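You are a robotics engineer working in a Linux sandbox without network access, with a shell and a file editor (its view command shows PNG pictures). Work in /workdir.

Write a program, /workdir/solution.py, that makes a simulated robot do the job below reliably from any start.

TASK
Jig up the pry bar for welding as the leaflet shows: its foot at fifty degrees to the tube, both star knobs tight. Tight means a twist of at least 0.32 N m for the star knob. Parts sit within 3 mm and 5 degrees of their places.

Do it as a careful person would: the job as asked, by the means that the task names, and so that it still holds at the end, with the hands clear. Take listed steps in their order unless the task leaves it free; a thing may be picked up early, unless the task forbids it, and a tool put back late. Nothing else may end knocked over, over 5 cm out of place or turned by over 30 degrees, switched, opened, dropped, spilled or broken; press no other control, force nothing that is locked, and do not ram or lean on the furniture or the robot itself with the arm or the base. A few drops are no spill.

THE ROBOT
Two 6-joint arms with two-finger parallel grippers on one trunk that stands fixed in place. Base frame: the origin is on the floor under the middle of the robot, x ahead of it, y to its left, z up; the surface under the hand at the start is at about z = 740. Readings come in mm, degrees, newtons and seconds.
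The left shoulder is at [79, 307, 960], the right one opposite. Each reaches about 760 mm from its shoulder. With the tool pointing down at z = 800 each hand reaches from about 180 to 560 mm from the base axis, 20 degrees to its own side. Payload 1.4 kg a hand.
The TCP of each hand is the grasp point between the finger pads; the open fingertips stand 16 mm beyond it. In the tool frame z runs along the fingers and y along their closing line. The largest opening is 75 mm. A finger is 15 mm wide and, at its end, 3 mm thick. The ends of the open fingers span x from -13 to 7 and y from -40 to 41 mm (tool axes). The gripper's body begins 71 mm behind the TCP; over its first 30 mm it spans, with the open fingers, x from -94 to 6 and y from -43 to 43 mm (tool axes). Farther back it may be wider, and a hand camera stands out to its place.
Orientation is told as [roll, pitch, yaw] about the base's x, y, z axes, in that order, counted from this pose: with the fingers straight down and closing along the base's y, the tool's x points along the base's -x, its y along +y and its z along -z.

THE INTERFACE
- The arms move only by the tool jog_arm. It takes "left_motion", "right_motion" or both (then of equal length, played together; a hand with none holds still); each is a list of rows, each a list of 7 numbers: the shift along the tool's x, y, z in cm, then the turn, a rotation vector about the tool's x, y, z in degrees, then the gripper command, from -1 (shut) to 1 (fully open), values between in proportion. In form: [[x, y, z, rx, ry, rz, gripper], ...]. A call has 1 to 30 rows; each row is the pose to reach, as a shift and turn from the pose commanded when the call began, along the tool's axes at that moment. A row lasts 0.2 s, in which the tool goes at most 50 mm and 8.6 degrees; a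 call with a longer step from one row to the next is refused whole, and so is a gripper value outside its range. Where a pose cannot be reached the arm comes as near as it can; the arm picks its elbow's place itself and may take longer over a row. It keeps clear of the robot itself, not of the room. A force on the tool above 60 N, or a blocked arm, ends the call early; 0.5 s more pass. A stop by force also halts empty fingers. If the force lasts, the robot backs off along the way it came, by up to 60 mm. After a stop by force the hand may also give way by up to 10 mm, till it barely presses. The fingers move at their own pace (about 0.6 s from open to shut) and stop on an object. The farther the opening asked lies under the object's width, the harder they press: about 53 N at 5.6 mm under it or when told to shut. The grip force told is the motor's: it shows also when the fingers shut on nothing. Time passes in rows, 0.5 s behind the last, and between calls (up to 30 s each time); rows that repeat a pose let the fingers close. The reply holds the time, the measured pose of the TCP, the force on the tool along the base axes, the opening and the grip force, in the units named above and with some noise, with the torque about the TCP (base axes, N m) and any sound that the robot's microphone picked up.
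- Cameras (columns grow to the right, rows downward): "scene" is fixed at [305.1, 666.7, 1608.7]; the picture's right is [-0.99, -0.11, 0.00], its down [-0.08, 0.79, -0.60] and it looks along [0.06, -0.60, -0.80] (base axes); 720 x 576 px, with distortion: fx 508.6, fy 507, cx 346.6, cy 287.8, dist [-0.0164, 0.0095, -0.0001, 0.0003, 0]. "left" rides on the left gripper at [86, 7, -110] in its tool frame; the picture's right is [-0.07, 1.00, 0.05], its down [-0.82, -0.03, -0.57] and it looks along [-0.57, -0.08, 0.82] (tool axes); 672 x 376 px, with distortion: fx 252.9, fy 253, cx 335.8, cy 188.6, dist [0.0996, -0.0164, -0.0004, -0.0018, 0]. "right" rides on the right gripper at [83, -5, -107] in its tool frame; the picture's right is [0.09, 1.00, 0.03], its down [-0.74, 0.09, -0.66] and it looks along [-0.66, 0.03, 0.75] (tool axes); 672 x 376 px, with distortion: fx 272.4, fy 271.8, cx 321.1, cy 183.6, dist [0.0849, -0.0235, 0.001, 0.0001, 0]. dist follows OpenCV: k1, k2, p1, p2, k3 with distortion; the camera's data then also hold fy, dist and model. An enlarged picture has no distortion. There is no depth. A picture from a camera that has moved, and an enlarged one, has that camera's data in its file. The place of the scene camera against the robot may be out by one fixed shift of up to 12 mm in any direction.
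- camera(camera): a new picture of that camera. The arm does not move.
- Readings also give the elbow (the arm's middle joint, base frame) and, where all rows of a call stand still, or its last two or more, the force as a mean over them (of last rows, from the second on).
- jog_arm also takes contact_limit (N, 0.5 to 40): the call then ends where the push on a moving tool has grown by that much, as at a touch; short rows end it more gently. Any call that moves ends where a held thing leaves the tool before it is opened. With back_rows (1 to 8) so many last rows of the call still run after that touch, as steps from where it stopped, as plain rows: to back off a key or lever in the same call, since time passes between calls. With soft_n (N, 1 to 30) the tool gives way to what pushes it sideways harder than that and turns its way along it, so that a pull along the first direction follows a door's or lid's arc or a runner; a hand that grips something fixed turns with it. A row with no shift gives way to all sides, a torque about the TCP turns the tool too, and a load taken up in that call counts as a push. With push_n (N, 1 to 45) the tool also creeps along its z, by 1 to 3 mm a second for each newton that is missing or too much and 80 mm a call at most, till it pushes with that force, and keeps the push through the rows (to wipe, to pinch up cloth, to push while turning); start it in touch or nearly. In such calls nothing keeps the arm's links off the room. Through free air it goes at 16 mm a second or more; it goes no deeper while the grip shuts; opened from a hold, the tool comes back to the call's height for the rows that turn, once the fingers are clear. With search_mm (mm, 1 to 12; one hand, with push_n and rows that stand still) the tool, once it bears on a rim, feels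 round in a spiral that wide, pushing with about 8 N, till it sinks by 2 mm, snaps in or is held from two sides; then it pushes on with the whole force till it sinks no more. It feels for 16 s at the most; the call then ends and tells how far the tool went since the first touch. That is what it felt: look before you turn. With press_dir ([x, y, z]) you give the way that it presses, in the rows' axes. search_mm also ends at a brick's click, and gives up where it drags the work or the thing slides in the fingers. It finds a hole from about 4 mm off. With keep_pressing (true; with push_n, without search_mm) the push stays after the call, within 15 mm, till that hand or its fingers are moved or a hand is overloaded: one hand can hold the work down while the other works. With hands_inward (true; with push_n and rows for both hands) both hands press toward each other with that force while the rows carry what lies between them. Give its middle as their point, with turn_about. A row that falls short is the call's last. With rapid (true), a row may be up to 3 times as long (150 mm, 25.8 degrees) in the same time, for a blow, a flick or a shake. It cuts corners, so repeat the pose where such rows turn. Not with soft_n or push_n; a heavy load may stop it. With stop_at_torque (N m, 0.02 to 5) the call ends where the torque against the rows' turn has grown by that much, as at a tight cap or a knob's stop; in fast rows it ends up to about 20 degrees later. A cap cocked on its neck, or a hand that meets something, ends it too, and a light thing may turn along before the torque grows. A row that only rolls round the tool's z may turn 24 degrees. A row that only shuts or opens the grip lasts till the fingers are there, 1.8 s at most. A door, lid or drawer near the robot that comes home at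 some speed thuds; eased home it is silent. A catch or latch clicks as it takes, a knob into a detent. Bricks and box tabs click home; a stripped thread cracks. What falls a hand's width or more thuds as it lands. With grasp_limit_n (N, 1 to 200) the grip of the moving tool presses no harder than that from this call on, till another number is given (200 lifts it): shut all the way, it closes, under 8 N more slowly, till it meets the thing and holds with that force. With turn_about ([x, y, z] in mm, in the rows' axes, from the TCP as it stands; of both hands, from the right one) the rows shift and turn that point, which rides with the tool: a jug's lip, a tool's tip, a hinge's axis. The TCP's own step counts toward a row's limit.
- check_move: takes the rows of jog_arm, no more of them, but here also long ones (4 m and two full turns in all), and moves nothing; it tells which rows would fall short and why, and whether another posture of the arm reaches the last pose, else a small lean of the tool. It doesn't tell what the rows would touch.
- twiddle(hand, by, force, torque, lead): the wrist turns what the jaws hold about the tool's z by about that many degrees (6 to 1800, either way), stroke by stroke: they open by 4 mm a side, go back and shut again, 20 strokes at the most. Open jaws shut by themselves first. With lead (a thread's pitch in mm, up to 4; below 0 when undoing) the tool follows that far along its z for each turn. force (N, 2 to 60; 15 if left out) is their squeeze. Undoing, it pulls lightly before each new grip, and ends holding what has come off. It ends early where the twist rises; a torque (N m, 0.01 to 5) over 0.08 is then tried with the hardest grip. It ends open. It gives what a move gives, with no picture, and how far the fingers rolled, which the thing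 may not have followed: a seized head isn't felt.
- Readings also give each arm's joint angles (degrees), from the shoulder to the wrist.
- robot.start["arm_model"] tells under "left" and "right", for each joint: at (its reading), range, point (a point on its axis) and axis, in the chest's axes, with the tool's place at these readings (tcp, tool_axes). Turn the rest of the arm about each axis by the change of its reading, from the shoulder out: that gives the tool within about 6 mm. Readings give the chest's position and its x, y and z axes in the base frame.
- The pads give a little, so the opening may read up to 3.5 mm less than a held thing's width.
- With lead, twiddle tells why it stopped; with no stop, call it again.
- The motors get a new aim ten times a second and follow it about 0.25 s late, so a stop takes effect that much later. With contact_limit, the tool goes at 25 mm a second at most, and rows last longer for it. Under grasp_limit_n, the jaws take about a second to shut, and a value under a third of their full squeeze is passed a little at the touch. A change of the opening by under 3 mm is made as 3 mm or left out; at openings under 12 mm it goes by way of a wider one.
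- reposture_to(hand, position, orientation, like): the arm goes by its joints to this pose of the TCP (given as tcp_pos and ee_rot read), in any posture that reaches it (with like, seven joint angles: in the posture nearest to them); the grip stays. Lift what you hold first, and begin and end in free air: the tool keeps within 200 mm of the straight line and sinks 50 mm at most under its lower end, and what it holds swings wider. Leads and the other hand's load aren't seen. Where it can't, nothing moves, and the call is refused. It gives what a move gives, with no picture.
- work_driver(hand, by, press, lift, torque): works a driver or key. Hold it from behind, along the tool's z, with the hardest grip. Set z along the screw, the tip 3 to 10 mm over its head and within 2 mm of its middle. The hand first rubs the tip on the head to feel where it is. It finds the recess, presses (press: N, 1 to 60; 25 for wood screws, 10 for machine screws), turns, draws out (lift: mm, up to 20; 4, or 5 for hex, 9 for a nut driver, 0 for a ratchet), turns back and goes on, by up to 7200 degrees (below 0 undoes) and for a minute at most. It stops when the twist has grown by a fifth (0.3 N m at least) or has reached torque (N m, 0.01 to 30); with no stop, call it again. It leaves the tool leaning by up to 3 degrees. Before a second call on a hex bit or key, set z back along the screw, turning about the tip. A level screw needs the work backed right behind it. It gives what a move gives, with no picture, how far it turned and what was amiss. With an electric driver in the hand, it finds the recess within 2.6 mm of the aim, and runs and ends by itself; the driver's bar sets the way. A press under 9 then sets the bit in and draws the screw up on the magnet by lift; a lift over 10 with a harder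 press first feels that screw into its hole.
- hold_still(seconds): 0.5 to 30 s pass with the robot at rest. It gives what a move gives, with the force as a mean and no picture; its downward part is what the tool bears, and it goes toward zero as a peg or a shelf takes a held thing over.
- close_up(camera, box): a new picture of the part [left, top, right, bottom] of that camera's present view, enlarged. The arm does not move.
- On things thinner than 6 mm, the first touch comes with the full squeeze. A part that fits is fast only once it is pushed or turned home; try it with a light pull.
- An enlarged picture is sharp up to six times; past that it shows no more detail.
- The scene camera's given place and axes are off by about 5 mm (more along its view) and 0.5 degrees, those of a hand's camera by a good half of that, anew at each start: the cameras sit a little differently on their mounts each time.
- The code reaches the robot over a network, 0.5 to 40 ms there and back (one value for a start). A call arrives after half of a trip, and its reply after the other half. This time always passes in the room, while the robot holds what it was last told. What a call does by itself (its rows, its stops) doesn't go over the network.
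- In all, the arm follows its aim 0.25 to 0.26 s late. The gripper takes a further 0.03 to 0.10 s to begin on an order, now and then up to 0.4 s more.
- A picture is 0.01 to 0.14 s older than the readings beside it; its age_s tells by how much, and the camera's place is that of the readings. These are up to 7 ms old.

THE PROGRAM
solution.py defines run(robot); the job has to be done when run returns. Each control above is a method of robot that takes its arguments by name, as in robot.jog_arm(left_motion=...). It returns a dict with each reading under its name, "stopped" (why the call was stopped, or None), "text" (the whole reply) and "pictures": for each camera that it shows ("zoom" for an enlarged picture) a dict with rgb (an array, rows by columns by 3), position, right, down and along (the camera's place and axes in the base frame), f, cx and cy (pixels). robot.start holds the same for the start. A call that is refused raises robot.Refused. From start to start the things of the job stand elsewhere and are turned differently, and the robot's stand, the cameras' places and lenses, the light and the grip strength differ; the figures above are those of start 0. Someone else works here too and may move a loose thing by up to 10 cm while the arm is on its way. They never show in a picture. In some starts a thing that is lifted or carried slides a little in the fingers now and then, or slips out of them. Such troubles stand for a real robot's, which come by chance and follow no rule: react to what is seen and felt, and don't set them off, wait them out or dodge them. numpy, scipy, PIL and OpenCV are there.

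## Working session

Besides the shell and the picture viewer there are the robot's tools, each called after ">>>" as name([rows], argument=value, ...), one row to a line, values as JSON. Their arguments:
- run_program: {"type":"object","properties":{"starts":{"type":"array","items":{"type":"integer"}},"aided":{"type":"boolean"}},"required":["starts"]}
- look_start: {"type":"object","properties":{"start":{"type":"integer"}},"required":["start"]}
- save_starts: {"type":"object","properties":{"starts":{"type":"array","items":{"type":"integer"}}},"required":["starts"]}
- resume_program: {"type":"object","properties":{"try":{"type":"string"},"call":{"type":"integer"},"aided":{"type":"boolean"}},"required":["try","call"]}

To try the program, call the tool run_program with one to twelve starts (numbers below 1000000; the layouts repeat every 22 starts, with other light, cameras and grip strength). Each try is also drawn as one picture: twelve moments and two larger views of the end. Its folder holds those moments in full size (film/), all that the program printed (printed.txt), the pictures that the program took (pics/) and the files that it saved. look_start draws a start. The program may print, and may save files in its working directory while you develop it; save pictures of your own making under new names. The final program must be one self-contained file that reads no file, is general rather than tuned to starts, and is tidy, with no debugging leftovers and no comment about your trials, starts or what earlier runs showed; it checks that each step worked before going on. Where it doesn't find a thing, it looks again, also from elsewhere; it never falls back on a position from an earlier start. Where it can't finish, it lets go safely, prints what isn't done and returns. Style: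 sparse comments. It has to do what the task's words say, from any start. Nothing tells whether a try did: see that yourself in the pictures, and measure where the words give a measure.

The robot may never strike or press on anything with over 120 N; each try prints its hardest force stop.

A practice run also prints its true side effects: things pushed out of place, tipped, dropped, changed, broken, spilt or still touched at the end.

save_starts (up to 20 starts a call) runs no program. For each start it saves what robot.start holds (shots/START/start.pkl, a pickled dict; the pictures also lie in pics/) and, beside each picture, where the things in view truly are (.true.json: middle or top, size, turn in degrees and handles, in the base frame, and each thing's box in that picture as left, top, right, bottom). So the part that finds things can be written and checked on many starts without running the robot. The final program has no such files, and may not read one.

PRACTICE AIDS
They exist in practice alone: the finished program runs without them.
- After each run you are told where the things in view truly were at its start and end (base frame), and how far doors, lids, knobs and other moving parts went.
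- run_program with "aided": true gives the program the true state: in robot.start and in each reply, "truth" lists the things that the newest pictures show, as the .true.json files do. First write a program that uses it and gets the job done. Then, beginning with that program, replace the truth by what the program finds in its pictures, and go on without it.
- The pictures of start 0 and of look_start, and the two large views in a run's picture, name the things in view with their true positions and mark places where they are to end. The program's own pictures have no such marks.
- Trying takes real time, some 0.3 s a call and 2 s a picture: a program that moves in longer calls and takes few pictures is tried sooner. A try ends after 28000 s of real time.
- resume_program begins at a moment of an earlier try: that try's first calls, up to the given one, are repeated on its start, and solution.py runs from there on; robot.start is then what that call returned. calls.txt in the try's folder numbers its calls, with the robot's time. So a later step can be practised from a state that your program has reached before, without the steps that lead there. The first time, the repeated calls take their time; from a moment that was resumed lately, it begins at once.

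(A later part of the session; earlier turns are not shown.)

```bash
cd /workdir && cat src/a_geom.py src/b_shapes.py
```

```text
import functools
import itertools
import operator

import cv2
import numpy as np
from scipy import ndimage
from scipy.spatial import ConvexHull, cKDTree
from scipy.spatial.transform import Rotation

X, Y, Z = np.eye(3)


# ---------------------------------------------------------------- geometry

def unit(v):
    v = np.asarray(v, float)
    return v / np.maximum(np.linalg.norm(v, axis=-1, keepdims=True), 1e-12)


def norm(v):
    return np.linalg.norm(v, axis=-1)


def rot(vector_deg):
    vectors = np.array(vector_deg, float)
    return Rotation.from_rotvec(vectors.reshape(-1, 3), degrees=True).as_matrix().reshape(vectors.shape + (3,))


def rotvec(matrix):
    matrices = matrix[..., :3, :3]
    return Rotation.from_matrix(matrices.reshape(-1, 3, 3)).as_rotvec(degrees=True).reshape(matrices.shape[:-1])


def pose(p=(0, 0, 0), R=np.eye(3)):
    p, R = np.asarray(p, float), np.asarray(R, float)
    T = np.zeros(np.broadcast_shapes(p.shape[:-1], R.shape[:-2]) + (4, 4))
    T[..., :3, :3], T[..., :3, 3], T[..., 3, 3] = R, p, 1
    return T


def inv(T):
    Rt = np.swapaxes(T[..., :3, :3], -1, -2)
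    return pose(-(Rt @ T[..., :3, 3:])[..., 0], Rt)


def apply(T, points):
    points = np.asarray(points, float)
    if T.ndim == 2:
        return points @ T[:3, :3].T + T[:3, 3]
    return points @ np.swapaxes(T[..., :3, :3], -1, -2) + T[..., None, :3, 3]


def shifted(T, shift):
    return pose(T[..., :3, 3] + shift, T[..., :3, :3])


def turned(T, vector_deg, about):
    return pose(about) @ pose(R=rot(vector_deg)) @ pose(-np.asarray(about, float)) @ T


def spin(angle):
    return pose(R=rot(np.multiply.outer(angle, Z)))


def blend(A, B, t):
    t = np.asarray(t, float)[..., None]
    return pose(A[:3, 3] + t * (B[:3, 3] - A[:3, 3]), A[:3, :3] @ rot(t * rotvec(inv(A) @ B)))


def gap(A, B):
    """Distance and angle between two poses."""
    return norm(A[..., :3, 3] - B[..., :3, 3]), norm(rotvec(inv(A) @ B))


def angle_between(a, b):
    return np.degrees(np.arccos(np.clip((unit(a) * unit(b)).sum(-1), -1, 1)))


def align(a, b):
    """Shortest turn, as a rotation vector, that takes direction a to b."""
    axis = np.cross(a, b)
    if norm(axis) < 1e-9:
        axis = np.cross(a, X if abs(unit(a)[0]) < 0.9 else Y)
    return unit(axis) * angle_between(a, b)


def heading(v):
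    return np.degrees(np.arctan2(v[..., 1], v[..., 0]))


def wrap(angle, period=360.0):
    return (angle + period / 2) % period - period / 2


def circle(radius, count=24, centre=(0, 0)):
    a = np.arange(count) * 2 * np.pi / count
    return np.c_[np.cos(a), np.sin(a)] * np.reshape(radius, (-1, 1)) + centre


def at_height(xy, z=0.0):
    xy = np.asarray(xy, float)
    return np.concatenate([xy, np.full(xy.shape[:-1] + (1,), float(z))], -1)


# -------------------------------------------------------------- kinematics

SHOULDER, UPPER_ARM, FOREARM, FOREARM_BEND, WRIST = 20.0, 264.0, 252.24, 13.76, 74.0
TOOL = np.array([44.0, 0.0, 166.3])
LOW = np.array([-148.0, -88, 2, -88, -88, -118])
HIGH = np.array([148.0, 118, 175, 88, 88, 118])


def link_frames(base, q):
    """Frames of the six joints and the tool for joint angles in this file's convention."""
    q = np.asarray(q, float)
    bend = np.radians(FOREARM_BEND)
    chain = [(base, Z), (SHOULDER * X, Y), (UPPER_ARM * Z, Y),
             (FOREARM * np.array([-np.sin(bend), 0, np.cos(bend)]), Y), (WRIST * Z, X), (0 * Z, Z)]
    T, frames = np.eye(4), []
    for i, (offset, axis) in enumerate(chain):
        T = T @ pose(offset, rot(q[..., i, None] * axis))
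        frames.append(T)
    return frames + [T @ pose(TOOL)]


def forward(base, q):
    return link_frames(base, q)[-1]


def inverse(base, T):
    """Joint angles for tool poses, and their least distance from a joint's end in degrees."""
    R = T[..., :3, :3]
    w = T[..., :3, 3] - R @ TOOL - base
    pan = np.arctan2(w[..., 1], w[..., 0])
    out = np.stack([np.cos(pan), np.sin(pan), 0 * pan], -1)
    side = np.cross(Z, out)
    pitch = np.arctan2((R[..., 2] * out).sum(-1), R[..., 2, 2]) % (2 * np.pi)
    swing = -np.arcsin(np.clip((R[..., 2] * side).sum(-1), -1, 1))
    roll = np.arctan2((R[..., 0] * side).sum(-1), (R[..., 1] * side).sum(-1))
    r = norm(w[..., :2]) - SHOULDER - WRIST * np.sin(pitch)
    h = w[..., 2] - WRIST * np.cos(pitch)
    cosine = (r * r + h * h - UPPER_ARM ** 2 - FOREARM ** 2) / (2 * UPPER_ARM * FOREARM)
    fold = np.arccos(np.clip(cosine, -1, 1))
    lift = np.arctan2(r, h) - np.arctan2(FOREARM * np.sin(fold), UPPER_ARM + FOREARM * np.cos(fold))
    elbow = fold + np.radians(FOREARM_BEND)
    q = np.degrees(np.stack([pan, lift, elbow, pitch - lift - elbow, swing, roll], -1))
    spare = UPPER_ARM + FOREARM - np.hypot(r, h)
    return q, np.minimum(np.minimum(q - LOW, HIGH - q).min(-1), spare / 2)


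# ------------------------------------------------------------------ shapes

class Body:
    """A union of convex solids, each given as its corners and its face planes."""

    def __init__(self, solids=()):
        self.solids = list(solids)
        self.low = np.array([c.min(0) for c, _ in self.solids]).reshape(-1, 3)
        self.high = np.array([c.max(0) for c, _ in self.solids]).reshape(-1, 3)

    @staticmethod
    def of(*clouds):
        hulls = [ConvexHull(cloud) for cloud in clouds]
        return Body((h.points[h.vertices], np.unique(h.equations.round(6), axis=0)) for h in hulls)

    def __add__(self, other):
        return Body(self.solids + other.solids)

    def moved(self, T):
        back = inv(T)
        return Body((apply(T, corners), planes @ back) for corners, planes in self.solids)

    def skin(self, step):
        """Points spread over the surface, the corners first."""
        clouds = [corners for corners, _ in self.solids]
        for corners, _ in self.solids:
            for triangle in corners[ConvexHull(corners).simplices]:
                count = int(2 * norm(triangle - np.roll(triangle, 1, 0)).max() / step) + 1
                i, j = np.triu_indices(count + 1)
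                clouds.append(np.c_[i, j - i, count - j] / count @ triangle)
        points = np.vstack(clouds)
        points = points[self.distance(points, 1) > -0.3]
        tree, free = cKDTree(points), np.ones(len(points), bool)
        for i, point in enumerate(points):
            if free[i]:
                free[tree.query_ball_point(point, 0.8 * step)] = False
                free[i] = True
        return points[free]

    def between(self, a, b, radius):
        """The solids that come near the line from a to b."""
        line = a + np.linspace(0, 1, 60)[:, None, None] ** 2 * (b - a)
        near = norm(line - np.clip(line, self.low, self.high)).min(0) < radius
        return Body(s for s, keep in zip(self.solids, near) if keep)

    def distance(self, points, limit=40.0):
        """Distance of each point from the body, below zero inside it, told up to the limit."""
        flat = np.reshape(points, (-1, 3))
        result = np.full(len(flat), float(limit))
        if self.solids:
            close = np.flatnonzero(flat[:, 2] < self.high[:, 2].max() + limit)
            x, y, z = np.ascontiguousarray(flat[close].T)
            for (_, planes), low, high in zip(self.solids, self.low - limit, self.high + limit):
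                i = np.flatnonzero((y > low[1]) & (y < high[1]))
                i = close[i[(x[i] > low[0]) & (x[i] < high[0]) & (z[i] > low[2]) & (z[i] < high[2])]]
                if len(i):
                    result[i] = np.minimum(result[i], (planes[:, :3] @ flat[i].T + planes[:, 3:]).max(0))
        return result.reshape(np.shape(points)[:-1])

    def hides(self, points, eye, shrink=0.15):
        if not self.solids or not len(points):
            return np.zeros(len(points), bool)
        planes = np.concatenate([p for _, p in self.solids])
        first = np.cumsum([0] + [len(p) for _, p in self.solids[:-1]])
        a = planes[:, :3] @ points.T + planes[:, 3:] + shrink
        rate = a - (planes[:, :3] @ eye + planes[:, 3] + shrink)[:, None]
        t = a / np.where(np.abs(rate) < 1e-9, -1e-9, rate)
        enter = np.maximum.reduceat(np.where(rate > 1e-9, t, 0), first)
        leave = np.minimum.reduceat(np.where(rate > 1e-9, 1, t), first)
        return (np.maximum(enter, 0) < np.minimum(leave, 1)).any(0)


def prism(outline, z0, z1):
    return np.vstack([at_height(outline, z0), at_height(outline, z1)])


def box(xs, ys, zs):
    return np.array(list(itertools.product(xs, ys, zs)), float)


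def lathe(profile, centre=(0, 0), count=28):
    return np.vstack([at_height(circle(r, count, centre), z) for r, z in profile])


def rod(a, b, radius):
    a, b = np.asarray(a, float), np.asarray(b, float)
    return apply(pose(a, rot(align(Z, b - a))), prism(circle(radius * 1.08, 8), 0, norm(b - a)))


def bore(radius, z0, z1, centre=(0, 0)):
    return [(at_height(circle(radius, 20, centre), z), facing) for z, facing in ((z0, -Z), (z1, Z))]


def rounded_box(xs, ys, radius):
    """The outline of a rectangle with round corners."""
    arcs = loop(circle(radius, 16))[4 * np.arange(4)[:, None] + np.arange(5)]
    inner = np.array([xs, ys], float) + (radius, -radius)
    return (arcs + np.c_[inner[0, [1, 0, 0, 1]], inner[1, [1, 1, 0, 0]]][:, None]).reshape(-1, 2)


def along(path, step):
    """Points along a polyline, with the line's direction and the length that each stands for."""
    path, rows = np.asarray(path, float), []
    for a, b in zip(path, path[1:]):
        count = max(1, round(norm(b - a) / step))
        rows += [(a + (i + 0.5) / count * (b - a), unit(b - a), norm(b - a) / count) for i in range(count)]
    return [np.array(column) for column in zip(*rows)]


def loop(outline):
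    return np.vstack([outline, outline[:1]])


def spread_on_sphere(count):
    z, a = np.linspace(-1, 1, 2 * count + 1)[1::2], np.arange(count) * np.pi * (3 - 5 ** 0.5)
    return np.c_[np.sqrt(1 - z * z) * np.cos(a), np.sqrt(1 - z * z) * np.sin(a), z]


LOOKS = spread_on_sphere(200)


class Shape:
    """A thing's solids, and the edges by which a camera knows it."""

    def __init__(self, painted, plain=(), holes=(), scale=1.0, step=2.5, smooth=0.9):
        painted, plain = [c * scale for c in painted], [c * scale for c in plain]
        self.paint = Body.of(*painted)
        self.body = self.paint + Body.of(*plain)
        self.corners = np.vstack([c for c, _ in self.body.solids])
        self.centre = (self.paint.low.min(0) + self.paint.high.max(0)) / 2
        self.radius = norm(self.corners - self.centre).max()
        self.mouths = [rim.mean(0) * scale for rim, _ in holes]
        edges = []
        for k, cloud in enumerate(painted + plain):
            hull = ConvexHull(cloud)
            normals = hull.equations[:, :3]
            for (i, corner), j in np.ndenumerate(hull.neighbors):
                if i < j and normals[i] @ normals[j] < 0.9999:
                    ends = cloud[np.delete(hull.simplices[i], corner)]
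                    edges += [(*row, normals[i], normals[j], k < len(painted)) for row in zip(*along(ends, step))]
        P, D, _, N, _, _ = (np.array(column) for column in zip(*edges))
        probes = circle(0.2, 144)[1::2] @ np.stack([N, np.cross(D, N)], 1) + P[:, None]
        buried = (self.body.distance(probes, 1) < 0).sum(1)
        edges = [e for e, count in zip(edges, buried) if count not in (36, 72)]
        for rim, facing in holes:
            edges += [(*row, facing, facing, True) for row in zip(*along(loop(rim * scale), step))]
        self.points, self.tangents, self.lengths, self.left, self.right, self.tinted = (
            np.array(column) for column in zip(*edges))
        fold = (self.left * self.right).sum(1)
        self.rounded = (fold > smooth) & (fold < 0.9999)

    def skin(self):
        return self.body.skin(max(4.0, self.radius / 18))

    def filling(self):
        """Points inside the painted solids, and points just outside them."""
        cloud = np.random.default_rng(0).uniform(self.corners.min(0) - 8, self.corners.max(0) + 8, (20000, 3))
        depth = self.paint.distance(cloud, 10)
        return cloud[depth < -1], cloud[(depth > 3) & (depth < 7)]

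    def aspects(self):
        """For each way of looking: some edge points, their directions, the outward ways, and the edges' length."""
        table = []
        for way in LOOKS:
            i, outward = self.visible(self.centre + (300 + 2 * self.radius) * way)
            lengths = np.cumsum(self.lengths[i] * norm(np.cross(self.tangents[i], way)))
            k = np.searchsorted(lengths, (np.arange(48) + 0.5) / 48 * lengths[-1])
            table.append((self.points[i[k]], self.tangents[i[k]], outward[k] * self.tinted[i[k], None], lengths[-1]))
        return [np.float32(column) for column in zip(*table)]

    def signature(self, poses):
        """Numbers, in mm, that are alike for poses in which the thing looks alike."""
        mean = np.average(self.points, 0, self.lengths)
        spread = np.cov(self.points.T, aweights=self.lengths)
        skew = ((self.points - mean) * (norm(self.points - mean) ** 2 * self.lengths)[:, None]).sum(0)
        skew *= 10 / max(norm(skew), 50 * self.lengths.sum())
        R = poses[:, :3, :3]
        axes = (R @ spread @ np.swapaxes(R, 1, 2)).reshape(-1, 9) / np.sqrt(spread.trace())
        return np.c_[apply(poses, [self.centre])[:, 0], R @ skew, 1.5 * axes]

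    def rests(self):
        """The poses in which the thing can lie on a level top at the origin, and the tilt that each survives."""
        weight = self.filling[0].mean(0)
        planes = np.unique(ConvexHull(self.corners).equations.round(5), axis=0)
        heights = -(planes[:, :3] @ weight + planes[:, 3])
        cosines = planes[:, :3] @ planes[:, :3].T
        room = (heights - heights[:, None] * cosines) / np.sqrt(np.maximum(1 - cosines ** 2, 1e-9))
        tilts = np.degrees(np.arctan2(np.where(cosines > 0.9999, 99, room).min(1), heights))
        return [(pose(Z * height, rot(align(plane[:3], -Z))) @ pose(-weight), tilt)
                for plane, height, tilt in zip(planes, heights, tilts) if tilt > 0]

    def visible(self, eye):
        """The edge points seen from the eye, and for those on the outline the outward direction."""
        ray = eye - self.points
        left, right = (self.left * ray).sum(1) > 0, (self.right * ray).sum(1) > 0
        i = np.flatnonzero((left != right) | (left & ~self.rounded))
        i = i[~self.body.hides(self.points[i], eye)]
        outward = unit(np.cross(self.tangents[i], ray[i]))
        outward *= np.sign((outward * (self.left[i] + self.right[i])).sum(1, keepdims=True))
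        outline = left[i] != right[i]
        beyond = self.points[i] + outward - unit(ray[i]) * 2 * self.radius
        outline[outline] = ~self.paint.hides(beyond[outline], eye)
        return i, outward * outline[:, None]


# The jig at its drawn size, in mm. The origin is the middle of the plate's top, the lettering at +y.
PLATE_TOP, STUD_TOP = 26.5, 58.0
PIN_HOLES = [(-182.8, -48), (87.7, -89.2), (154.45, -33.9)]
SADDLE_HOLES = [(-125, -48), (-35, -48)]
CHILL_HOLE = (30, -48)
BLOCK_HOLES = [(86, 4), (120, 16)]
SPARE_HOLES = [(-175, 60), (30, 60), (170, -75)]
HEEL_HOLES = [(-125, 30), (-35, 30)]
STUDS = [(-125, -6), (-35, -6)]
HOLES = at_height(PIN_HOLES + SADDLE_HOLES + [CHILL_HOLE] + BLOCK_HOLES + SPARE_HOLES + HEEL_HOLES)

SQUARE = np.array([(-1.0, -1), (1, -1), (1, 1), (-1, 1)])
BLOCK_OUTLINE = np.array([(-13.8, -17.8), (50.1, -17.8), (76.5, 13.5), (-13.6, 23.2)])
FOOT_OUTLINE = np.array([(4.0, 0), (0, -4), (0, -16), (8, -24), (38, -24), (125.8, -2.9), (125.8, 0)])


def plate_marks():
    """Points, directions and widths of the lines painted on the plate."""
    rings = [(c, 12.2) for c in PIN_HOLES] + [(CHILL_HOLE, 11.7)] + [(c, 10.7) for c in BLOCK_HOLES]
    lines = [(loop(circle(r / np.cos(np.pi / 20), 20, c)), 2.0) for c, r in rings]
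    lines += [([(121, -28), (-172, -28), (-172, -68), (88, -68)], 1.2), ([(87.7, -73), (166.7, 21.2)], 1.2),
              ([(168, 17.6), (129.6, -59.7), (109.8, -83.6), (100, -84.3)], 1.2)]
    lines += [([(x, 76.5), (x, 88)], 2.3) for x in (-138.4, -127.4, -101.7, -78.7, -53.6, -1.1, 10.5, 47, 84.3)]
    lines += [([(x, y), (x + 6, y)], 1.9) for x in (12.3, 48.8) for y in (77.6, 82.4, 86.9)]
    sampled = [along(at_height(path), 3.5) for path, _ in lines]
    P, D = np.vstack([s[0] for s in sampled]), np.vstack([s[1] for s in sampled])
    widths = np.concatenate([np.full(len(s[0]), width) for s, (_, width) in zip(sampled, lines)])
    on_plate = P[:, 1] > -98
    return P[on_plate], D[on_plate], widths[on_plate]


MARK_POINTS, MARK_TANGENTS, MARK_WIDTHS = plate_marks()


def plate_shape(scale):
    studs = [prism(circle(4, 16, c), 0, STUD_TOP) for c in STUDS]
    return Shape([box((-200, 200), (-100, 100), (-PLATE_TOP, 0))], studs, scale=scale, step=8)


def part_shapes(scale):
    def peg(radius, length, centre=(0, 0)):
        return lathe([(radius, 0), (radius, 1.2 - length), (radius - 1.2, -length)], centre, 20)

    def tube_ends(section):
        return np.c_[np.full(len(section), -202), section], np.c_[78 + 0.839 * section[:, 0], section]

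    wall = np.array([(x, y, z) for x in (-14, 14) for y, z in ((20.5, 0), (28, 0), (28, 28), (23, 28), (20.5, 24.2))])
    arc = np.radians([-30, -15, -10, -5, 0, 5, 10, 15, 30])
    lobe = np.c_[np.cos(arc), np.sin(arc)] * (17.6 + 2 * np.cos(6 * arc))[:, None]
    star = [apply(spin(a), prism(np.vstack([lobe, -lobe]), 8.5, 21)) for a in (0, 60, 120)]
    mouths = list(zip(tube_ends(SQUARE * (18.2, 8.4) + (0, 10)), (-X, unit((1, -0.839, 0)))))
    return {
        "pin": Shape([lathe([(9.3, 0), (10, 0.7), (10, 31.2), (9.4, 31.8)])], [peg(6, 13)], scale=scale),
        "chill": Shape([prism(circle(16, 32), 0, 14.7)], [peg(6, 12)], scale=scale),
        "saddle": Shape([box((-14, 14), (-28, 28), (0, 15)), wall, wall * (1, -1, 1)],
                        [np.vstack([at_height(7 * SQUARE), at_height(6.5 * SQUARE, -12)])], scale=scale),
        "block": Shape([prism(BLOCK_OUTLINE, 0, 26)], [peg(6, 12), peg(6, 12, (34, 12))], scale=scale, step=3),
        "tube": Shape([np.vstack(tube_ends(SQUARE * (19.8, 9.6) + (0, 10)))], (), bore(10.5, 0.4, 19.6) + mouths,
                      scale, 4),
        "sleeve": Shape([prism(circle(9.8, 28), 0, 34)], (), bore(7.2, 0, 34), scale),
        "foot": Shape([prism(FOOT_OUTLINE, 0, 43.8)], (), bore(7.5, 0, 43.8, (21, -12)), scale, 3),
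        "strap": Shape([prism(rounded_box((-11, 11), (-54, 44), 2), 35, 44.8), box((-11, 11), (28, 44), (0, 35))],
                       [peg(4, 7, (0, 36))], bore(4.9, 35, 44.8), scale, 3),
        "knob": Shape(star, [prism(circle(8, 20), 0, 8.5)], bore(4.35, 0, 21), scale, smooth=0.3),
    }


def jig_board_shape(scale):
    rims = [circle(7.6, 12, c) for c in ((-125, 70), (-125, 15), (-125, -40), (-47, -18), (-35, -52))]
    rims += [8 * SQUARE + (x, 65) for x in (-45, 45)]
    return Shape([box((-160, 160), (-105, 105), (0, 18))], [box((30, 46), (-100, 20), (18, 52.5))],
                 [(at_height(rim, 18), Z) for rim in rims], scale, 6)


def bar_board_shape(stretch=1.0):
    rails = [box((x - 8, x + 8), (19, 93), (12, 24)) for x in (-108, 108)]
    return Shape([box((-160, 160), (-105, 105), (0, 12))], rails, scale=stretch, step=6)


def leaflet_shape(scale=1.0):
    face = np.array([(x, y, z) for y in (-224, 224) for x, z in ((0, 0), (151, 283), (170, 0))])
    return Shape([face], scale=scale, step=12)


# The hand in its tool frame; a finger's y counts from the face of its pad.
FINGER_TIP = box((-6.5, 5.9), (0, 2.9), [15.2])
FINGER_KNEE = np.array([(6, 0.3, -12), (6, 7.7, -12), (-30, 0.8, -12), (-30, 7.7, -12)])
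FINGER_ROOT = np.array([(6, 3, -51), (6, 23.9, -51), (-70, 5, -51), (-70, 22, -51)])
FINGER = [np.vstack([FINGER_TIP, FINGER_KNEE]), np.vstack([FINGER_KNEE, FINGER_ROOT]),
          np.vstack([box((-94, 6), (5, 24), (-64, -51)), box([-57], (5, 19), [-39])])]
FINGERS = [Body.of(*[cloud * (1, side, 1) for cloud in FINGER]) for side in (1, -1)]
PALM = Body.of(box((-94, 6), (-43, 43), (-86, -59)))
MOTOR = Body.of(rod((-44, 0, -86), (-44, 0, -195), 30))
LINKS = [Body.of(rod((0, 0, -100), (0, 0, 35), 48)),
         Body.of(box((-35, 35), (-45, 45), (-35, 299))),
         Body.of(box((-92, -28), (-35, 35), (-20, 277)), box((-92, 35), (-45, 45), (-35, 70))),
         Body.of(box((-100, 32), (-35, 35), (20, 108)))]
TRUNK = Body.of(box((-70, 165), (-422, 422), (815, 862)), rod((0, 0, 0), (0, 0, 820), 90),
                rod((-32, 0, 860), (-32, 0, 1560), 26), box((-90, 40), (-110, 110), (1540, 1680)))


def jaws(width):
    return FINGERS[0].moved(pose(Y * width / 2)) + FINGERS[1].moved(pose(-Y * width / 2)) + PALM


def finger_shape(width):
    """The outline of both fingers as the hand's camera sees it."""
    shape = Shape([(cloud + Y * width / 2) * (1, side, 1) for cloud in FINGER[:2] for side in (1, -1)], step=1.2)
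    shape.rounded[:] = True
    shape.lengths *= np.where(shape.points[:, 2] > 15, 4, shape.points[:, 2] > -36)
    return shape
```

```bash
cd /workdir && cat src/c_vision.py
```

```text
# ------------------------------------------------------------------ vision

EDGE_BLEED = 0.15


def camera_pose(picture):
    axes = np.c_[picture["right"], picture["down"], picture["along"]]
    return pose(picture["position"], Rotation.from_matrix(axes).as_matrix())


def lookup(image, pixels, method=cv2.INTER_LINEAR):
    flat = np.reshape(pixels, (-1, 2)).astype(np.float32)
    grid = np.resize(flat, (len(flat) // 1024 + 1, 1024, 2))
    values = cv2.remap(image, grid, None, method).reshape((-1,) + image.shape[2:])
    return values[:len(flat)].reshape(np.shape(pixels)[:-1] + image.shape[2:])


class View:
    """An undistorted picture, the pose of its camera, and the robot's body at that moment."""

    def __init__(self, picture, T, robot_body, arm=None):
        self.rgb, self.T, self.robot_body = picture["rgb"], T, robot_body
        self.arm, self.q = arm, arm and arm.q
        self.f, self.middle = picture["f"], np.array([picture["cx"], picture["cy"]]) - 0.5
        self.size = np.array(self.rgb.shape[1::-1])

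    @property
    def eye(self):
        return self.T[:3, 3]

    @property
    def matrix(self):
        return np.array([(self.f, 0, self.middle[0]), (0, self.f, self.middle[1]), Z]) @ inv(self.T)[:3]

    def project(self, points):
        local = (points - self.eye) @ self.T[:3, :3]
        return local[..., :2] / np.maximum(local[..., 2:], 1) * self.f + self.middle

    def ground(self, pixels, height):
        rays = at_height((pixels - self.middle) / self.f, 1) @ self.T[:3, :3].T
        return self.eye + rays * (height - self.eye[2]) / np.minimum(rays[..., 2:], -1e-3)

    def inside(self, pixels, margin=2):
        return ((pixels >= margin) & (pixels < self.size - 1 - margin)).all(-1)

    def smooth(self, sigma):
        return cv2.GaussianBlur(self.rgb.astype(np.float32), (0, 0), sigma)

    def edges(self, points, tangents, reach, widths=None, colour=None, outward=None, tinted=None):
        """What the picture offers near model edges: the way across each, offsets along it in mm, and strengths."""
        pixels = self.project(points)
        across = unit(np.cross(tangents, points - self.eye))
        lengthwise = unit(self.project(points + 0.1 * tangents) - pixels)
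        normal = lengthwise[:, ::-1] * (1, -1)
        gain = ((self.project(points + 0.1 * across) - pixels) * normal).sum(1) * 10
        normal, gain = normal * np.sign(gain)[:, None], np.maximum(np.abs(gain), 1e-3)
        span = max(reach * np.median(gain), 2.5)
        blur = max(0.7, span / 14) if widths is None else 0.7
        steps = np.arange(-span, span + 0.01, 0.7 * blur)
        low, high = np.clip([pixels.min(0) - span - 12, pixels.max(0) + span + 14], 0, self.size).astype(int)
        image = cv2.GaussianBlur(self.rgb[low[1]:high[1], low[0]:high[0]].astype(np.float32), (0, 0), blur)
        line = (pixels - low)[:, None] + steps[:, None] * normal[:, None]

        def slope(at, direction):
            return lookup(image, at + blur * direction[:, None]) - lookup(image, at - blur * direction[:, None])

        if widths is None:
            response = norm(slope(line, normal))
            clean = np.maximum(response - 1.2 * norm(slope(line, lengthwise)), 0)
        else:
            half = (self.project(points + np.cross(Z, tangents) * widths[:, None] / 2) - pixels) * normal
            half = (np.maximum(np.abs(half.sum(1)), 1.2)[:, None] * normal)[:, None]
            rise, fall = slope(line - half, normal)[..., 0], -slope(line + half, normal)[..., 0]
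            clean = response = 1.7 * np.sqrt(np.maximum(rise, 0) * np.maximum(fall, 0))
        before, peak, after = response[:, :-2], response[:, 1:-1], response[:, 2:]
        clean, line = clean[:, 1:-1], line[:, 1:-1]
        floor = 4 + 0.06 * lookup(image, line).mean(-1)
        strength = clean ** 2 / (clean ** 2 + floor ** 2) * (peak >= before) * (peak > after)
        strength *= self.inside(line + low, 3)
        strength *= 0.7 + 0.3 * clean / np.maximum(clean.max(1, keepdims=True), 1e-6)
        fraction = np.clip(0.5 * (before - after) / np.minimum(before - 2 * peak + after, -1e-6), -1, 1)
        if colour:
            side = np.sign((outward * across).sum(1))
            out = (side[:, None] * normal * (1 + 1.5 * blur))[:, None]
            inner, outer = colour(lookup(image, line - out)), colour(lookup(image, line + out))
            suits = 0.2 + np.where(side[:, None], inner * (1 - 0.5 * outer), np.maximum(inner, outer))
            usual = np.percentile((suits * (strength > 0.3)).max(1)[tinted], 40) if tinted.any() else 0
            strength[tinted] *= np.minimum(suits[tinted] / max(usual, 0.2), 1)
        return across, (steps[1:-1] + 0.7 * blur * fraction) / gain[:, None], strength, 1 / gain


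class Thing:
    """A shape at a pose in the room."""

    def __init__(self, kind, shape, T):
        self.kind, self.shape, self.T, self.merit = kind, shape, T, 0.0

    @property
    def centre(self):
        return apply(self.T, self.shape.centre)

    @property
    def body(self):
        return self.shape.body.moved(self.T)

    def blot_edges(self, mask, view):
        shape = self.shape
        i, _ = shape.visible(apply(inv(self.T), view.eye))
        ends = shape.points[i, None] + (shape.tangents[i] * shape.lengths[i, None])[:, None] * [[-0.5], [0.5]]
        ends = view.project(apply(self.T, ends))
        width = int(3 + 3 * view.f / norm(self.centre - view.eye))
        cv2.polylines(mask, np.int32(ends[view.inside(ends, -20).all(1)].round()), False, 0, width)

    def paint_share(self, views, cover):
        """How much of what the pictures show in the thing's place has its colour."""
        if self.kind not in COLOURS:
            return 1.0
        points, shares = apply(self.T, self.shape.filling[0][:60]), [0.0]
        for view in views:
            pixels = view.project(points)
            seen = view.inside(pixels) & ~(cover + view.robot_body).hides(points, view.eye)
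            shares += list(COLOURS[self.kind](lookup(view.rgb, pixels))[seen])
        return np.mean(shares)

    def sight(self, view, T, cover, reach):
        shape = self.shape
        i, outward = shape.visible(apply(inv(T), view.eye))
        points = apply(T, shape.points[i] - outward * EDGE_BLEED * (self.kind != "finger"))
        tangents = shape.tangents[i] @ T[:3, :3].T
        lengths = shape.lengths[i] * norm(np.cross(tangents, unit(points - view.eye)))
        seen = view.inside(view.project(points), 4) & ~cover.hides(points, view.eye)
        if seen.sum() < 3:
            return None
        offers = view.edges(points[seen], tangents[seen], reach, None, COLOURS.get(self.kind),
                            outward[seen] @ T[:3, :3].T, shape.tinted[i[seen]])
        return (points[seen], lengths[seen]) + offers


class Plate(Thing):
    """The jig plate, known by the lines painted on it."""

    def __init__(self, T, scale):
        super().__init__("plate", plate_shape(scale), T)
        self.scale = scale

    def at(self, xy, z=0.0, yaw=0.0):
        return self.T @ pose(at_height(xy, z) * self.scale) @ spin(yaw)

    def sight(self, view, T, cover, reach):
        points, tangents = apply(T, MARK_POINTS * self.scale), MARK_TANGENTS @ T[:3, :3].T
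        seen = view.inside(view.project(points), 4) & ~cover.hides(points, view.eye, -0.7)
        if seen.sum() < 3:
            return None
        return (points[seen], np.full(seen.sum(), 3.5)) + view.edges(points[seen], tangents[seen], reach,
                                                                    MARK_WIDTHS[seen] * self.scale)


class Fit:
    """The rigid motion of some things that lays their edges best onto the pictures.

    The spread (mm, degrees) or a full information matrix tells how far they may move,
    the slack how far each camera may be off, and the reaches how far edges are sought in each round.
    """

    def __init__(self, things, views, others=Body(), spread=(5, 10), reaches=(4, 2, 1), slack=0.0):
        self.centre = centre = np.mean([thing.centre for thing in things], 0)
        radius = max(norm(thing.centre - centre) + thing.shape.radius for thing in things)
        covers = [(others + view.robot_body).between(centre, view.eye, radius + 15) for view in views]
        prior = np.diag(np.r_[np.zeros(6), np.repeat(np.maximum(np.broadcast_to(slack, len(views)), 0.01), 3) ** -2.0])
        prior[:6, :6] = spread if np.ndim(spread) == 2 else np.diag(np.repeat(spread, 3) ** -2.0)
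        x = np.zeros(len(prior))
        self.expected, self.found, normal = np.zeros(len(views)), np.zeros(len(views)), prior
        for reach in reaches:
            blocks = []
            for v, (view, cover) in enumerate(zip(views, covers)):
                motion = shifted(self.motion_of(x), x[6 + 3 * v:9 + 3 * v])
                for thing in things:
                    sight = thing.sight(view, motion @ thing.T, cover, reach)
                    if sight:
                        points, lengths, across = sight[:3]
                        J = np.zeros((len(points), len(x)))
                        J[:, :3] = J[:, 6 + 3 * v:9 + 3 * v] = across
                        J[:, 3:6] = np.radians(np.cross(points - apply(motion, centre), across))
                        blocks.append((v, J, lengths, *sight[3:]))
            step = np.zeros(len(x))
            for share in (0.7, 0.45, 0.3, 0.2):
                normal, pull = prior.copy(), -prior @ x
                self.expected[:], self.found[:] = 0, 0
                for v, J, lengths, offsets, strength, pixel in blocks:
                    misses = offsets - (J @ step)[:, None]
                    merit = strength / (1 + (misses / (share * reach + 0.7 * pixel[:, None])) ** 2) ** 2
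                    best = np.arange(len(J)), merit.argmax(1)
                    weight = merit[best] * lengths / 10 / ((0.3 * pixel) ** 2 + 0.1 ** 2)
                    normal += J.T @ (J * weight[:, None])
                    pull += J.T @ (weight * offsets[best])
                    self.expected[v] += lengths.sum()
                    self.found[v] += lengths @ (strength / (1 + (misses / (0.5 + 0.6 * pixel[:, None])) ** 4)).max(1)
                step = np.linalg.solve(normal, pull)
            x[3:6], step[3:6] = rotvec(rot(step[3:6]) @ rot(x[3:6])), 0
            x += step
        self.motion, self.shifts = self.motion_of(x), x[6:].reshape(-1, 3)
        self.T = self.motion @ things[0].T
        self.covariance = np.linalg.inv(normal)[:6, :6]
        self.support = self.found.sum() / (self.expected.sum() + 10)

    def motion_of(self, x):
        return shifted(turned(np.eye(4), x[3:6], self.centre), x[:3])


def tint(*ramps):
    """How well a colour suits a thing: a product of ramps over log(red / green) and log(green / blue)."""
    def share(rgb):
        red, green, blue = np.moveaxis(np.log(rgb + np.float32(10)), -1, 0)
        return np.prod([np.clip((a * (red - green) + b * (green - blue) - start) / (full - start), 0, 1)
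                        for a, b, start, full in ramps], 0)
    return share


def darkness(image, *windows):
    """How much darker each pixel is than its surroundings, in each of these windows at least."""
    light = np.log(functools.reduce(np.maximum, cv2.split(image)) + np.float32(10))
    return np.min([cv2.morphologyEx(light, cv2.MORPH_BLACKHAT, np.uint8(window)) for window in windows], 0)


def hollow(image):
    return np.clip(2 * darkness(image, np.ones((1, 25)), np.ones((25, 1)), np.eye(19), np.eye(19)[::-1]) - 0.6, 0, 1)


def dusky(image):
    return np.clip(4 * darkness(image, np.ones((45, 45))) - 0.4, 0, 1)


def blackish(rgb):
    top = np.maximum(np.maximum(rgb[..., 0], rgb[..., 1]), rgb[..., 2])
    return tint((1, 1, 0.5, 0.25), (1, 1, -0.4, -0.2), (1, 0, -0.25, -0.12))(rgb) / (1 + (top / 150) ** 6)


COLOURS = {
    "finger": lambda rgb: 1 / (1 + (rgb.max(-1) / 80) ** 4),
    "pin": tint((1, -0.6, 0.25, 0.7)),
    "chill": tint((1, 0, 0.25, 0.6), (-0.35, 1, -0.05, 0.15)),
    "strap": tint((-1, 0, 0.0, 0.22), (0, 1, -0.05, 0.1)),
    "saddle": tint((-1, -1, 0.1, 0.4), (0, -1, -0.05, 0.08)),
    "block": tint((-0.7, 1, 0.35, 0.85)),
    "knob": blackish,
}


def edge_pixels(image, mask=1):
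    """The pixels on edges, the weakest first, with the slope across each and its strength."""
    dx, dy = (cv2.Sobel(np.log(image + 25), -1, *order) * 1000 for order in ((1, 0), (0, 1)))
    rows, columns = np.nonzero(cv2.Canny(np.int16(dx), np.int16(dy), 90, 160, L2gradient=True) * mask)
    slopes = np.stack([dx[rows, columns], dy[rows, columns]], -1)
    slopes = slopes[np.arange(len(rows)), norm(slopes).argmax(1)]
    order = np.argsort(norm(slopes))
    return np.c_[columns, rows][order], slopes[order], (norm(slopes) / np.hypot(norm(slopes), 300))[order]


class Evidence:
    """What several pictures agree on in a box of space, cell by cell: colours, and level edges by direction."""

    CELL, WAYS = 4.0, 12

    def __init__(self, views, low, high, cover):
        self.low = np.asarray(low, float)
        self.size = np.ceil((high - self.low) / self.CELL).astype(int) + 1
        self.heights = self.low[2] + self.CELL * np.arange(self.size[2])
        self.views, self.masks, self.polls, self.taken = views, [], {}, np.zeros(self.size[::-1], bool)
        for view in views:
            pixels = np.stack(np.meshgrid(*[(np.arange(n // 8) + 0.5) * n / (n // 8) for n in view.size]), -1)
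            spots = view.ground(pixels, low[2]).reshape(-1, 3)
            hidden = (view.robot_body + cover).hides(spots, view.eye, -4) | (unit(view.eye - spots)[:, 2] < 0.45)
            self.masks.append(cv2.resize(np.uint8(~hidden).reshape(pixels.shape[:2]), tuple(view.size)))
        self.count = self.gather(np.float32(mask[::2, ::2]) for mask in self.masks) + 0.7
        self.unexplained = [mask.copy() for mask in self.masks]

    def explain(self, thing):
        """Leaves a known thing's space and edges out of further searches."""
        body = thing.body
        ranges = [np.arange(a - 4, b + 8, self.CELL) for a, b in zip(body.low.min(0), body.high.max(0))]
        cells = self.cells(np.stack(np.meshgrid(*ranges), -1)).ravel()
        self.taken.put(cells[body.distance(self.middles(cells), 3) < 2], True)
        for view, mask in zip(self.views, self.unexplained):
            thing.blot_edges(mask, view)
        vars(self).pop("edges", None)

    def gather(self, half_size_images):
        total = np.zeros(self.size[::-1], np.float32)
        for view, image in zip(self.views, half_size_images):
            lens = view.matrix * [[1], [1], [2]]
            for layer, z in zip(total, self.heights):
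                H = np.c_[lens[:, :2] * self.CELL, lens @ np.r_[self.low[:2], z, 1]]
                layer += cv2.warpPerspective(image, H, tuple(self.size[:2]), flags=cv2.WARP_INVERSE_MAP | 1)
        return total

    def votes(self, colour):
        if colour not in self.polls:
            images = (colour(cv2.pyrDown(view.rgb)) * mask[::2, ::2] for view, mask in zip(self.views, self.masks))
            self.polls[colour] = self.gather(np.float32(image) for image in images) / self.count
        return self.polls[colour]

    def edges(self):
        volume = np.zeros((self.WAYS, *self.size[::-1]), np.float16)
        for view, mask in zip(self.views, self.masks):
            pixels, slopes, strength = edge_pixels(view.smooth(1.1), mask)
            spots = view.ground(pixels, self.heights[:, None, None])
            way = heading(view.ground(pixels + unit(slopes)[:, ::-1] * (1, -1), self.low[2]) - spots[0]) * self.WAYS / 180
            cells = self.cells(spots)
            for parity in (0, 1):
                nearest = np.round((way - parity) / 2).astype(int) * 2 + parity
                share = strength * np.minimum(1.6 * (1 - np.abs(way - nearest)), 1)
                volume.reshape(self.WAYS, -1)[nearest % self.WAYS, cells] += share
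        for k, count in enumerate(self.count):
            layer = np.float32(volume[:, k]) / count
            layer[:, 0, 0] = 0
            for way, image in enumerate(layer):
                volume[way, k] = 1.5 * cv2.GaussianBlur(image, (3, 3), 0.65) - 2 * cv2.blur(image, (11, 11))
        return volume

    def cells(self, points):
        """The number of the cell that holds each point; zero outside the box."""
        x, y, z = np.moveaxis(((points - self.low) / self.CELL + 1.5).astype(np.int32) - 1, -1, 0)
        inside = (x >= 0) & (y >= 0) & (z >= 0) & (x < self.size[0]) & (y < self.size[1]) & (z < self.size[2])
        return ((z * self.size[1] + y) * self.size[0] + x) * inside

    def middles(self, cells):
        return self.low + self.CELL * np.stack(np.unravel_index(cells, self.size[::-1])[::-1], 1)

    def blobs(self, colour, radius, wanted, count):
        """Places where most pictures show the colour and its surroundings do not."""
        votes, wide = self.votes(colour) ** 2, int(radius / 3) * 2 + 3
        contrast = ndimage.uniform_filter(votes * ~self.taken, 3) - 1.3 * ndimage.uniform_filter(votes, (3, wide, wide))
        contrast = ndimage.gaussian_filter(np.maximum(contrast, 0) ** 2, (1, radius / 16, radius / 16))
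        cells = np.flatnonzero((contrast > 2e-4) & (contrast == ndimage.maximum_filter(contrast, 3)))
        spots = self.middles(cells[np.argsort(-contrast.take(cells))])
        spots = spots[wanted(spots)]
        return spots[distinct(spots, count, 0.7 * radius)]

    def level_poses(self, shape, rests, heights, wanted, count, rng):
        """Poses, resting between two heights, that lay the thing's level edges onto those of the pictures."""
        numbers = np.flatnonzero((self.edges > 0.1) & ~self.taken)
        ways, cells = np.divmod(numbers, self.size.prod())
        chance = np.float64(self.edges.take(numbers)) ** 3 * wanted(self.middles(cells))
        if not chance.any():
            return []
        drawn = rng.choice(len(numbers), 150000, p=chance / chance.sum())
        rests = np.array(rests)[:, :3, :3]
        points, tangents = (np.array(column) for column in zip(*[self.level_edges(shape, R[2]) for R in rests]))
        face, index = rng.integers(len(rests), size=len(drawn)), rng.integers(points.shape[1], size=len(drawn))
        spots, anchors = self.middles(cells[drawn]), points[face, index]
        lowest = spots[:, 2] - (anchors * rests[face, 2]).sum(1) + (rests[:, 2] @ shape.corners.T).min(1)[face]
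        keep = (lowest > heights[0]) & (lowest < heights[1])
        if not keep.any():
            return []
        yaw = (ways[drawn] + rng.uniform(-0.5, 0.5, len(drawn))) * 180 / self.WAYS + 180 * (np.arange(len(drawn)) % 2)
        yaw -= heading(tangents @ np.swapaxes(rests, 1, 2))[face, index]
        R = rot(yaw[keep, None] * Z) @ rests[face[keep]]

        def score(poses):
            up = (poses[:, 2, :3] @ rests[:, 2].T).argmax(1)
            way = np.round(heading(tangents[up] @ np.swapaxes(poses[:, :3, :3], 1, 2)) * self.WAYS / 180)
            places = self.cells(apply(poses, points[up])) + way.astype(int) % self.WAYS * self.size.prod()
            sunk = self.taken.take(self.cells(apply(poses, shape.filling[0][:20]))).mean(1)
            return np.minimum(np.float32(self.edges.take(places)), 0.4).mean(1) - np.maximum(sunk - 0.15, 0)

        turn = min(200 / shape.radius, 5) * np.array([0.5, 0.5, 1])
        stages = [(300, 20, 4, 1.5 * turn), (150, 30, 3, turn), (60, 40, 2, turn), (count, 40, 1.2, 0.6 * turn)]
        return climb(score, pose(spots[keep] - (R @ anchors[keep, :, None])[..., 0], R), stages, rng, shape)[0]

    @staticmethod
    def level_edges(shape, up, count=70):
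        points, tangents = (column[LOOKS @ up > 0.8].reshape(-1, 3) for column in shape.aspects[:2])
        level = np.random.default_rng(0).choice(np.flatnonzero(np.abs(tangents @ up) < 0.4), count)
        return points[level], tangents[level]


class Gallery:
    """Pictures of one place, brought to one scale and prepared to judge many poses of a thing at once."""

    WAYS = 8

    def __init__(self, kind, shape, centre, views, cover, leeway=25.0):
        self.shape, self.colour, self.sheets = shape, COLOURS.get(kind), []
        cell = 0.55 + shape.radius / 100
        self.size = size = 2 * int((1.15 * shape.radius + leeway) / cell)
        for view in views:
            R = rot(align(view.T[:3, 2], centre - view.eye)) @ view.T[:3, :3]
            ticks = ((np.arange(20) + 0.5) / 20 - 0.5) * size * cell
            spots = (centre + at_height(np.stack(np.meshgrid(ticks, ticks), -1)) @ R.T).reshape(-1, 3)
            near = spots + unit(view.eye - spots) * min(shape.radius, 30)
            hidden = (cover + view.robot_body).between(centre, view.eye, size * cell).hides(near, view.eye, -2)
            free = np.float32(view.inside(view.project(spots), 6) & ~hidden).reshape(20, 20)
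            corner = centre - (R[:, 0] + R[:, 1]) * size / 2 * cell
            H = view.matrix @ np.vstack([np.c_[R[:, :2] * cell / 2, corner], Z])
            image = cv2.pyrDown(cv2.warpPerspective(view.rgb, H, (2 * size, 2 * size), flags=cv2.WARP_INVERSE_MAP | 1,
                                                    borderMode=cv2.BORDER_REPLICATE))
            free = cv2.resize(free, (size, size))
            free[[0, -1]] = free[:, [0, -1]] = 0
            pixels, slopes, strength = edge_pixels(np.float32(image))
            layers = np.zeros((size, size, self.WAYS), np.float32)
            off = wrap((heading(slopes)[:, None] + 90) * self.WAYS / 180 - np.arange(self.WAYS), self.WAYS)
            layers[pixels[:, 1], pixels[:, 0]] = strength[:, None] * np.clip(2 - 2 * np.abs(off), 0, 1)
            layers = 1.5 * cv2.GaussianBlur(layers, (0, 0), 1.0) + 3 * cv2.GaussianBlur(layers, (0, 0), 3.0)
            layers -= 0.1 + cv2.blur(layers.mean(2), (21, 21))[..., None]
            paint = cv2.GaussianBlur(np.float32(self.colour(image)), (0, 0), 1.5) if self.colour else None
            self.sheets.append((np.float32(inv(pose(view.eye, R))), np.float32(norm(centre - view.eye) / cell),
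                                layers, paint, free))

    def score(self, poses):
        points, tangents, outward, lengths = self.shape.aspects
        total, weight = np.zeros(len(poses)), 0.5
        for to_camera, f, layers, paint, free in self.sheets:
            local = to_camera @ np.float32(poses)
            R, centres = local[:, :3, :3], apply(local, [self.shape.centre])
            look = ((centres @ R)[:, 0] @ LOOKS.T).argmin(1)
            x, y, z = np.moveaxis(R @ np.swapaxes(points[look], 1, 2) + local[:, :3, 3:], 1, 0)
            dx, dy, dz = np.moveaxis(R @ np.swapaxes(tangents[look], 1, 2), 1, 0)
            x, y = x / z, y / z

            def index(u, v):
                u, v = (np.clip(a + (self.size / 2 + 0.5), 0, self.size - 1).astype(np.int32) for a in (u, v))
                return v * self.size + u

            way = (np.arctan2(dy - y * dz, dx - x * dz) * (self.WAYS / np.pi) + (self.WAYS + 0.5)).astype(np.int32)
            here = index(f * x, f * y)
            merit = layers.take(here * self.WAYS + way % self.WAYS)
            if self.colour:
                ox, oy, _ = np.moveaxis(R @ np.swapaxes(outward[look], 1, 2), 1, 0) * 2.5
                merit += paint.take(index(f * x - ox, f * y - oy)) - paint.take(index(f * x + ox, f * y + oy))
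            total += (merit * free.take(here)).mean(1) * np.sqrt(lengths[look] / lengths.mean())
            weight += free[self.size // 4:-self.size // 4, self.size // 4:-self.size // 4].mean()
        return total / weight


def distinct(signatures, count, apart):
    """The first few rows that differ from each other."""
    left, chosen = np.arange(len(signatures)), []
    while len(left) and len(chosen) < count:
        chosen.append(left[0])
        left = left[norm(signatures[left] - signatures[left[0]]) > apart]
    return chosen


def climb(score, poses, stages, rng, shape=None):
    """Improves the best of many poses by ever smaller random steps; with a shape, keeps them varied."""
    values = np.concatenate([score(poses[i:i + 4000]) for i in range(0, len(poses), 4000)])
    centre = shape.centre if shape else np.zeros(3)
    for keep, count, shift, turn in stages:
        poses = poses[np.argsort(-values)[:8 * keep]]
        poses = poses[distinct(shape.signature(poses), keep, 6 + shape.radius / 12)] if shape else poses[:keep]
        steps = rng.normal(size=(len(poses), count, 6)) * np.r_[np.broadcast_to(shift, 3), np.broadcast_to(turn, 3)]
        steps[:, 0] = 0
        R = rot(steps[..., 3:]) @ poses[:, None, :3, :3]
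        tried = pose(apply(poses, [centre]) + steps[..., :3] - R @ centre, R)
        table = score(tried.reshape(-1, 4, 4)).reshape(len(poses), count)
        poses, values = tried[np.arange(len(poses)), table.argmax(1)], table.max(1)
    order = np.argsort(-values)
    return poses[order], values[order]


def dark_spots(view):
    return darkness(view.smooth(1.2), np.ones((25, 25))) > 0.6


def plate_guesses(view, height):
    """Poses of a plate of the drawn size that put two of its holes on two dark spots."""
    _, _, stats, middles = cv2.connectedComponentsWithStats(dark_spots(view).astype(np.uint8))
    spots = view.ground(middles, height)
    cell = norm(np.cross(view.ground(middles + (1, 0), height) - spots, view.ground(middles + (0, 1), height) - spots))
    area = stats[:, 4] * cell
    spots = spots[(area > 40) & (area < 420) & (stats[:, 4] > 0.45 * stats[:, 2] * stats[:, 3])]
    guesses = [np.zeros((0, 4, 4))]
    for a, b in itertools.combinations(HOLES[[0, 2, 3, 5, 7, 8, 9, 10]], 2):
        ratio = norm(spots[:, None] - spots) / norm(b - a)
        i, j = np.nonzero((ratio > 0.86) & (ratio < 1.12))
        if norm(b - a) > 150 and len(i):
            R = spin(heading(spots[j] - spots[i]) - heading(b - a))[:, :3, :3]
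            guesses.append(pose(view.eye + (spots[i] - view.eye) / ratio[i, j, None] - R @ a, R))
    return np.concatenate(guesses)


def seek_plate(view, guesses, scale, rng):
    def nearness(mask):
        near = np.exp(-cv2.distanceTransform((~mask).astype(np.uint8), cv2.DIST_L2, 3) / 4)
        return near - cv2.blur(near, (41, 41))

    lines = cv2.morphologyEx(view.smooth(0.7)[..., 0], cv2.MORPH_TOPHAT, np.ones((7, 7))) > 18
    cues = [(nearness(lines), MARK_POINTS[::6] * scale), (nearness(dark_spots(view)), HOLES * scale)]

    def score(poses):
        return sum(lookup(image, view.project(apply(poses, points))).mean(1) for image, points in cues)

    plate, fits = Plate(np.eye(4), scale), []
    for plate.T in climb(score, guesses, [(40, 60, 3, 1.5), (12, 100, 1.5, 0.8)], rng)[0][:5]:
        fits.append(Fit([plate], [view], spread=(20, 5), reaches=(10, 6, 3, 1.5)))
    return max(fits, key=lambda fit: fit.found[0])


def seek_leaflet(view, plate_centre, rng):
    """The leaflet that leans behind the plate: a light border round much print."""
    light = np.log(view.smooth(1.0).min(2) + 10)
    ink = cv2.morphologyEx(light, cv2.MORPH_BLACKHAT, np.ones((13, 13)))
    paper = light + ink
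    printed = np.minimum(cv2.blur(np.float32((ink > 0.45) & (paper > np.log(130))), (21, 21)) * 8, 1)
    light = cv2.blur(light, (3, 3))
    places = plate_centre + rng.normal((200, 30, 0), (70, 110, 0), (8000, 3))
    guesses, best = pose(places) @ spin(rng.uniform(-45, 45, len(places))), []
    for scale in (0.9, 0.96, 1.02, 1.08):
        def border(inset):
            up, side = 320 * scale - inset, 224 * scale - inset
            corners = [(up, side), (inset, side), (inset, -side), (up, -side)]
            return along(loop([a * unit((151, 0, 283)) + y * Y for a, y in corners]), 25)[0]

        inner = border(6)
        outer = inner + (inner - inner.mean(0)) * (0.11, 0.08, 0.11)
        page, beyond = np.vstack([border(50), border(110)]), border(-40)[::2]

        def score(poses):
            a, b, c, d = (view.project(apply(poses, points)) for points in (inner, outer, page, beyond))
            step = np.tanh(3 * (lookup(light, a) - lookup(light, b))) * view.inside(b)
            return step.mean(1) + lookup(printed, c).mean(1) - 0.5 * lookup(printed, d).mean(1)

        poses, values = climb(score, guesses, [(40, 60, (12, 12, 0), (0, 0, 3)), (8, 100, (4, 4, 0), (0, 0, 1))], rng)
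        best.append((values[0], scale, poses[0]))
    _, scale, T = max(best)
    return Thing("leaflet", leaflet_shape(scale), T)
```

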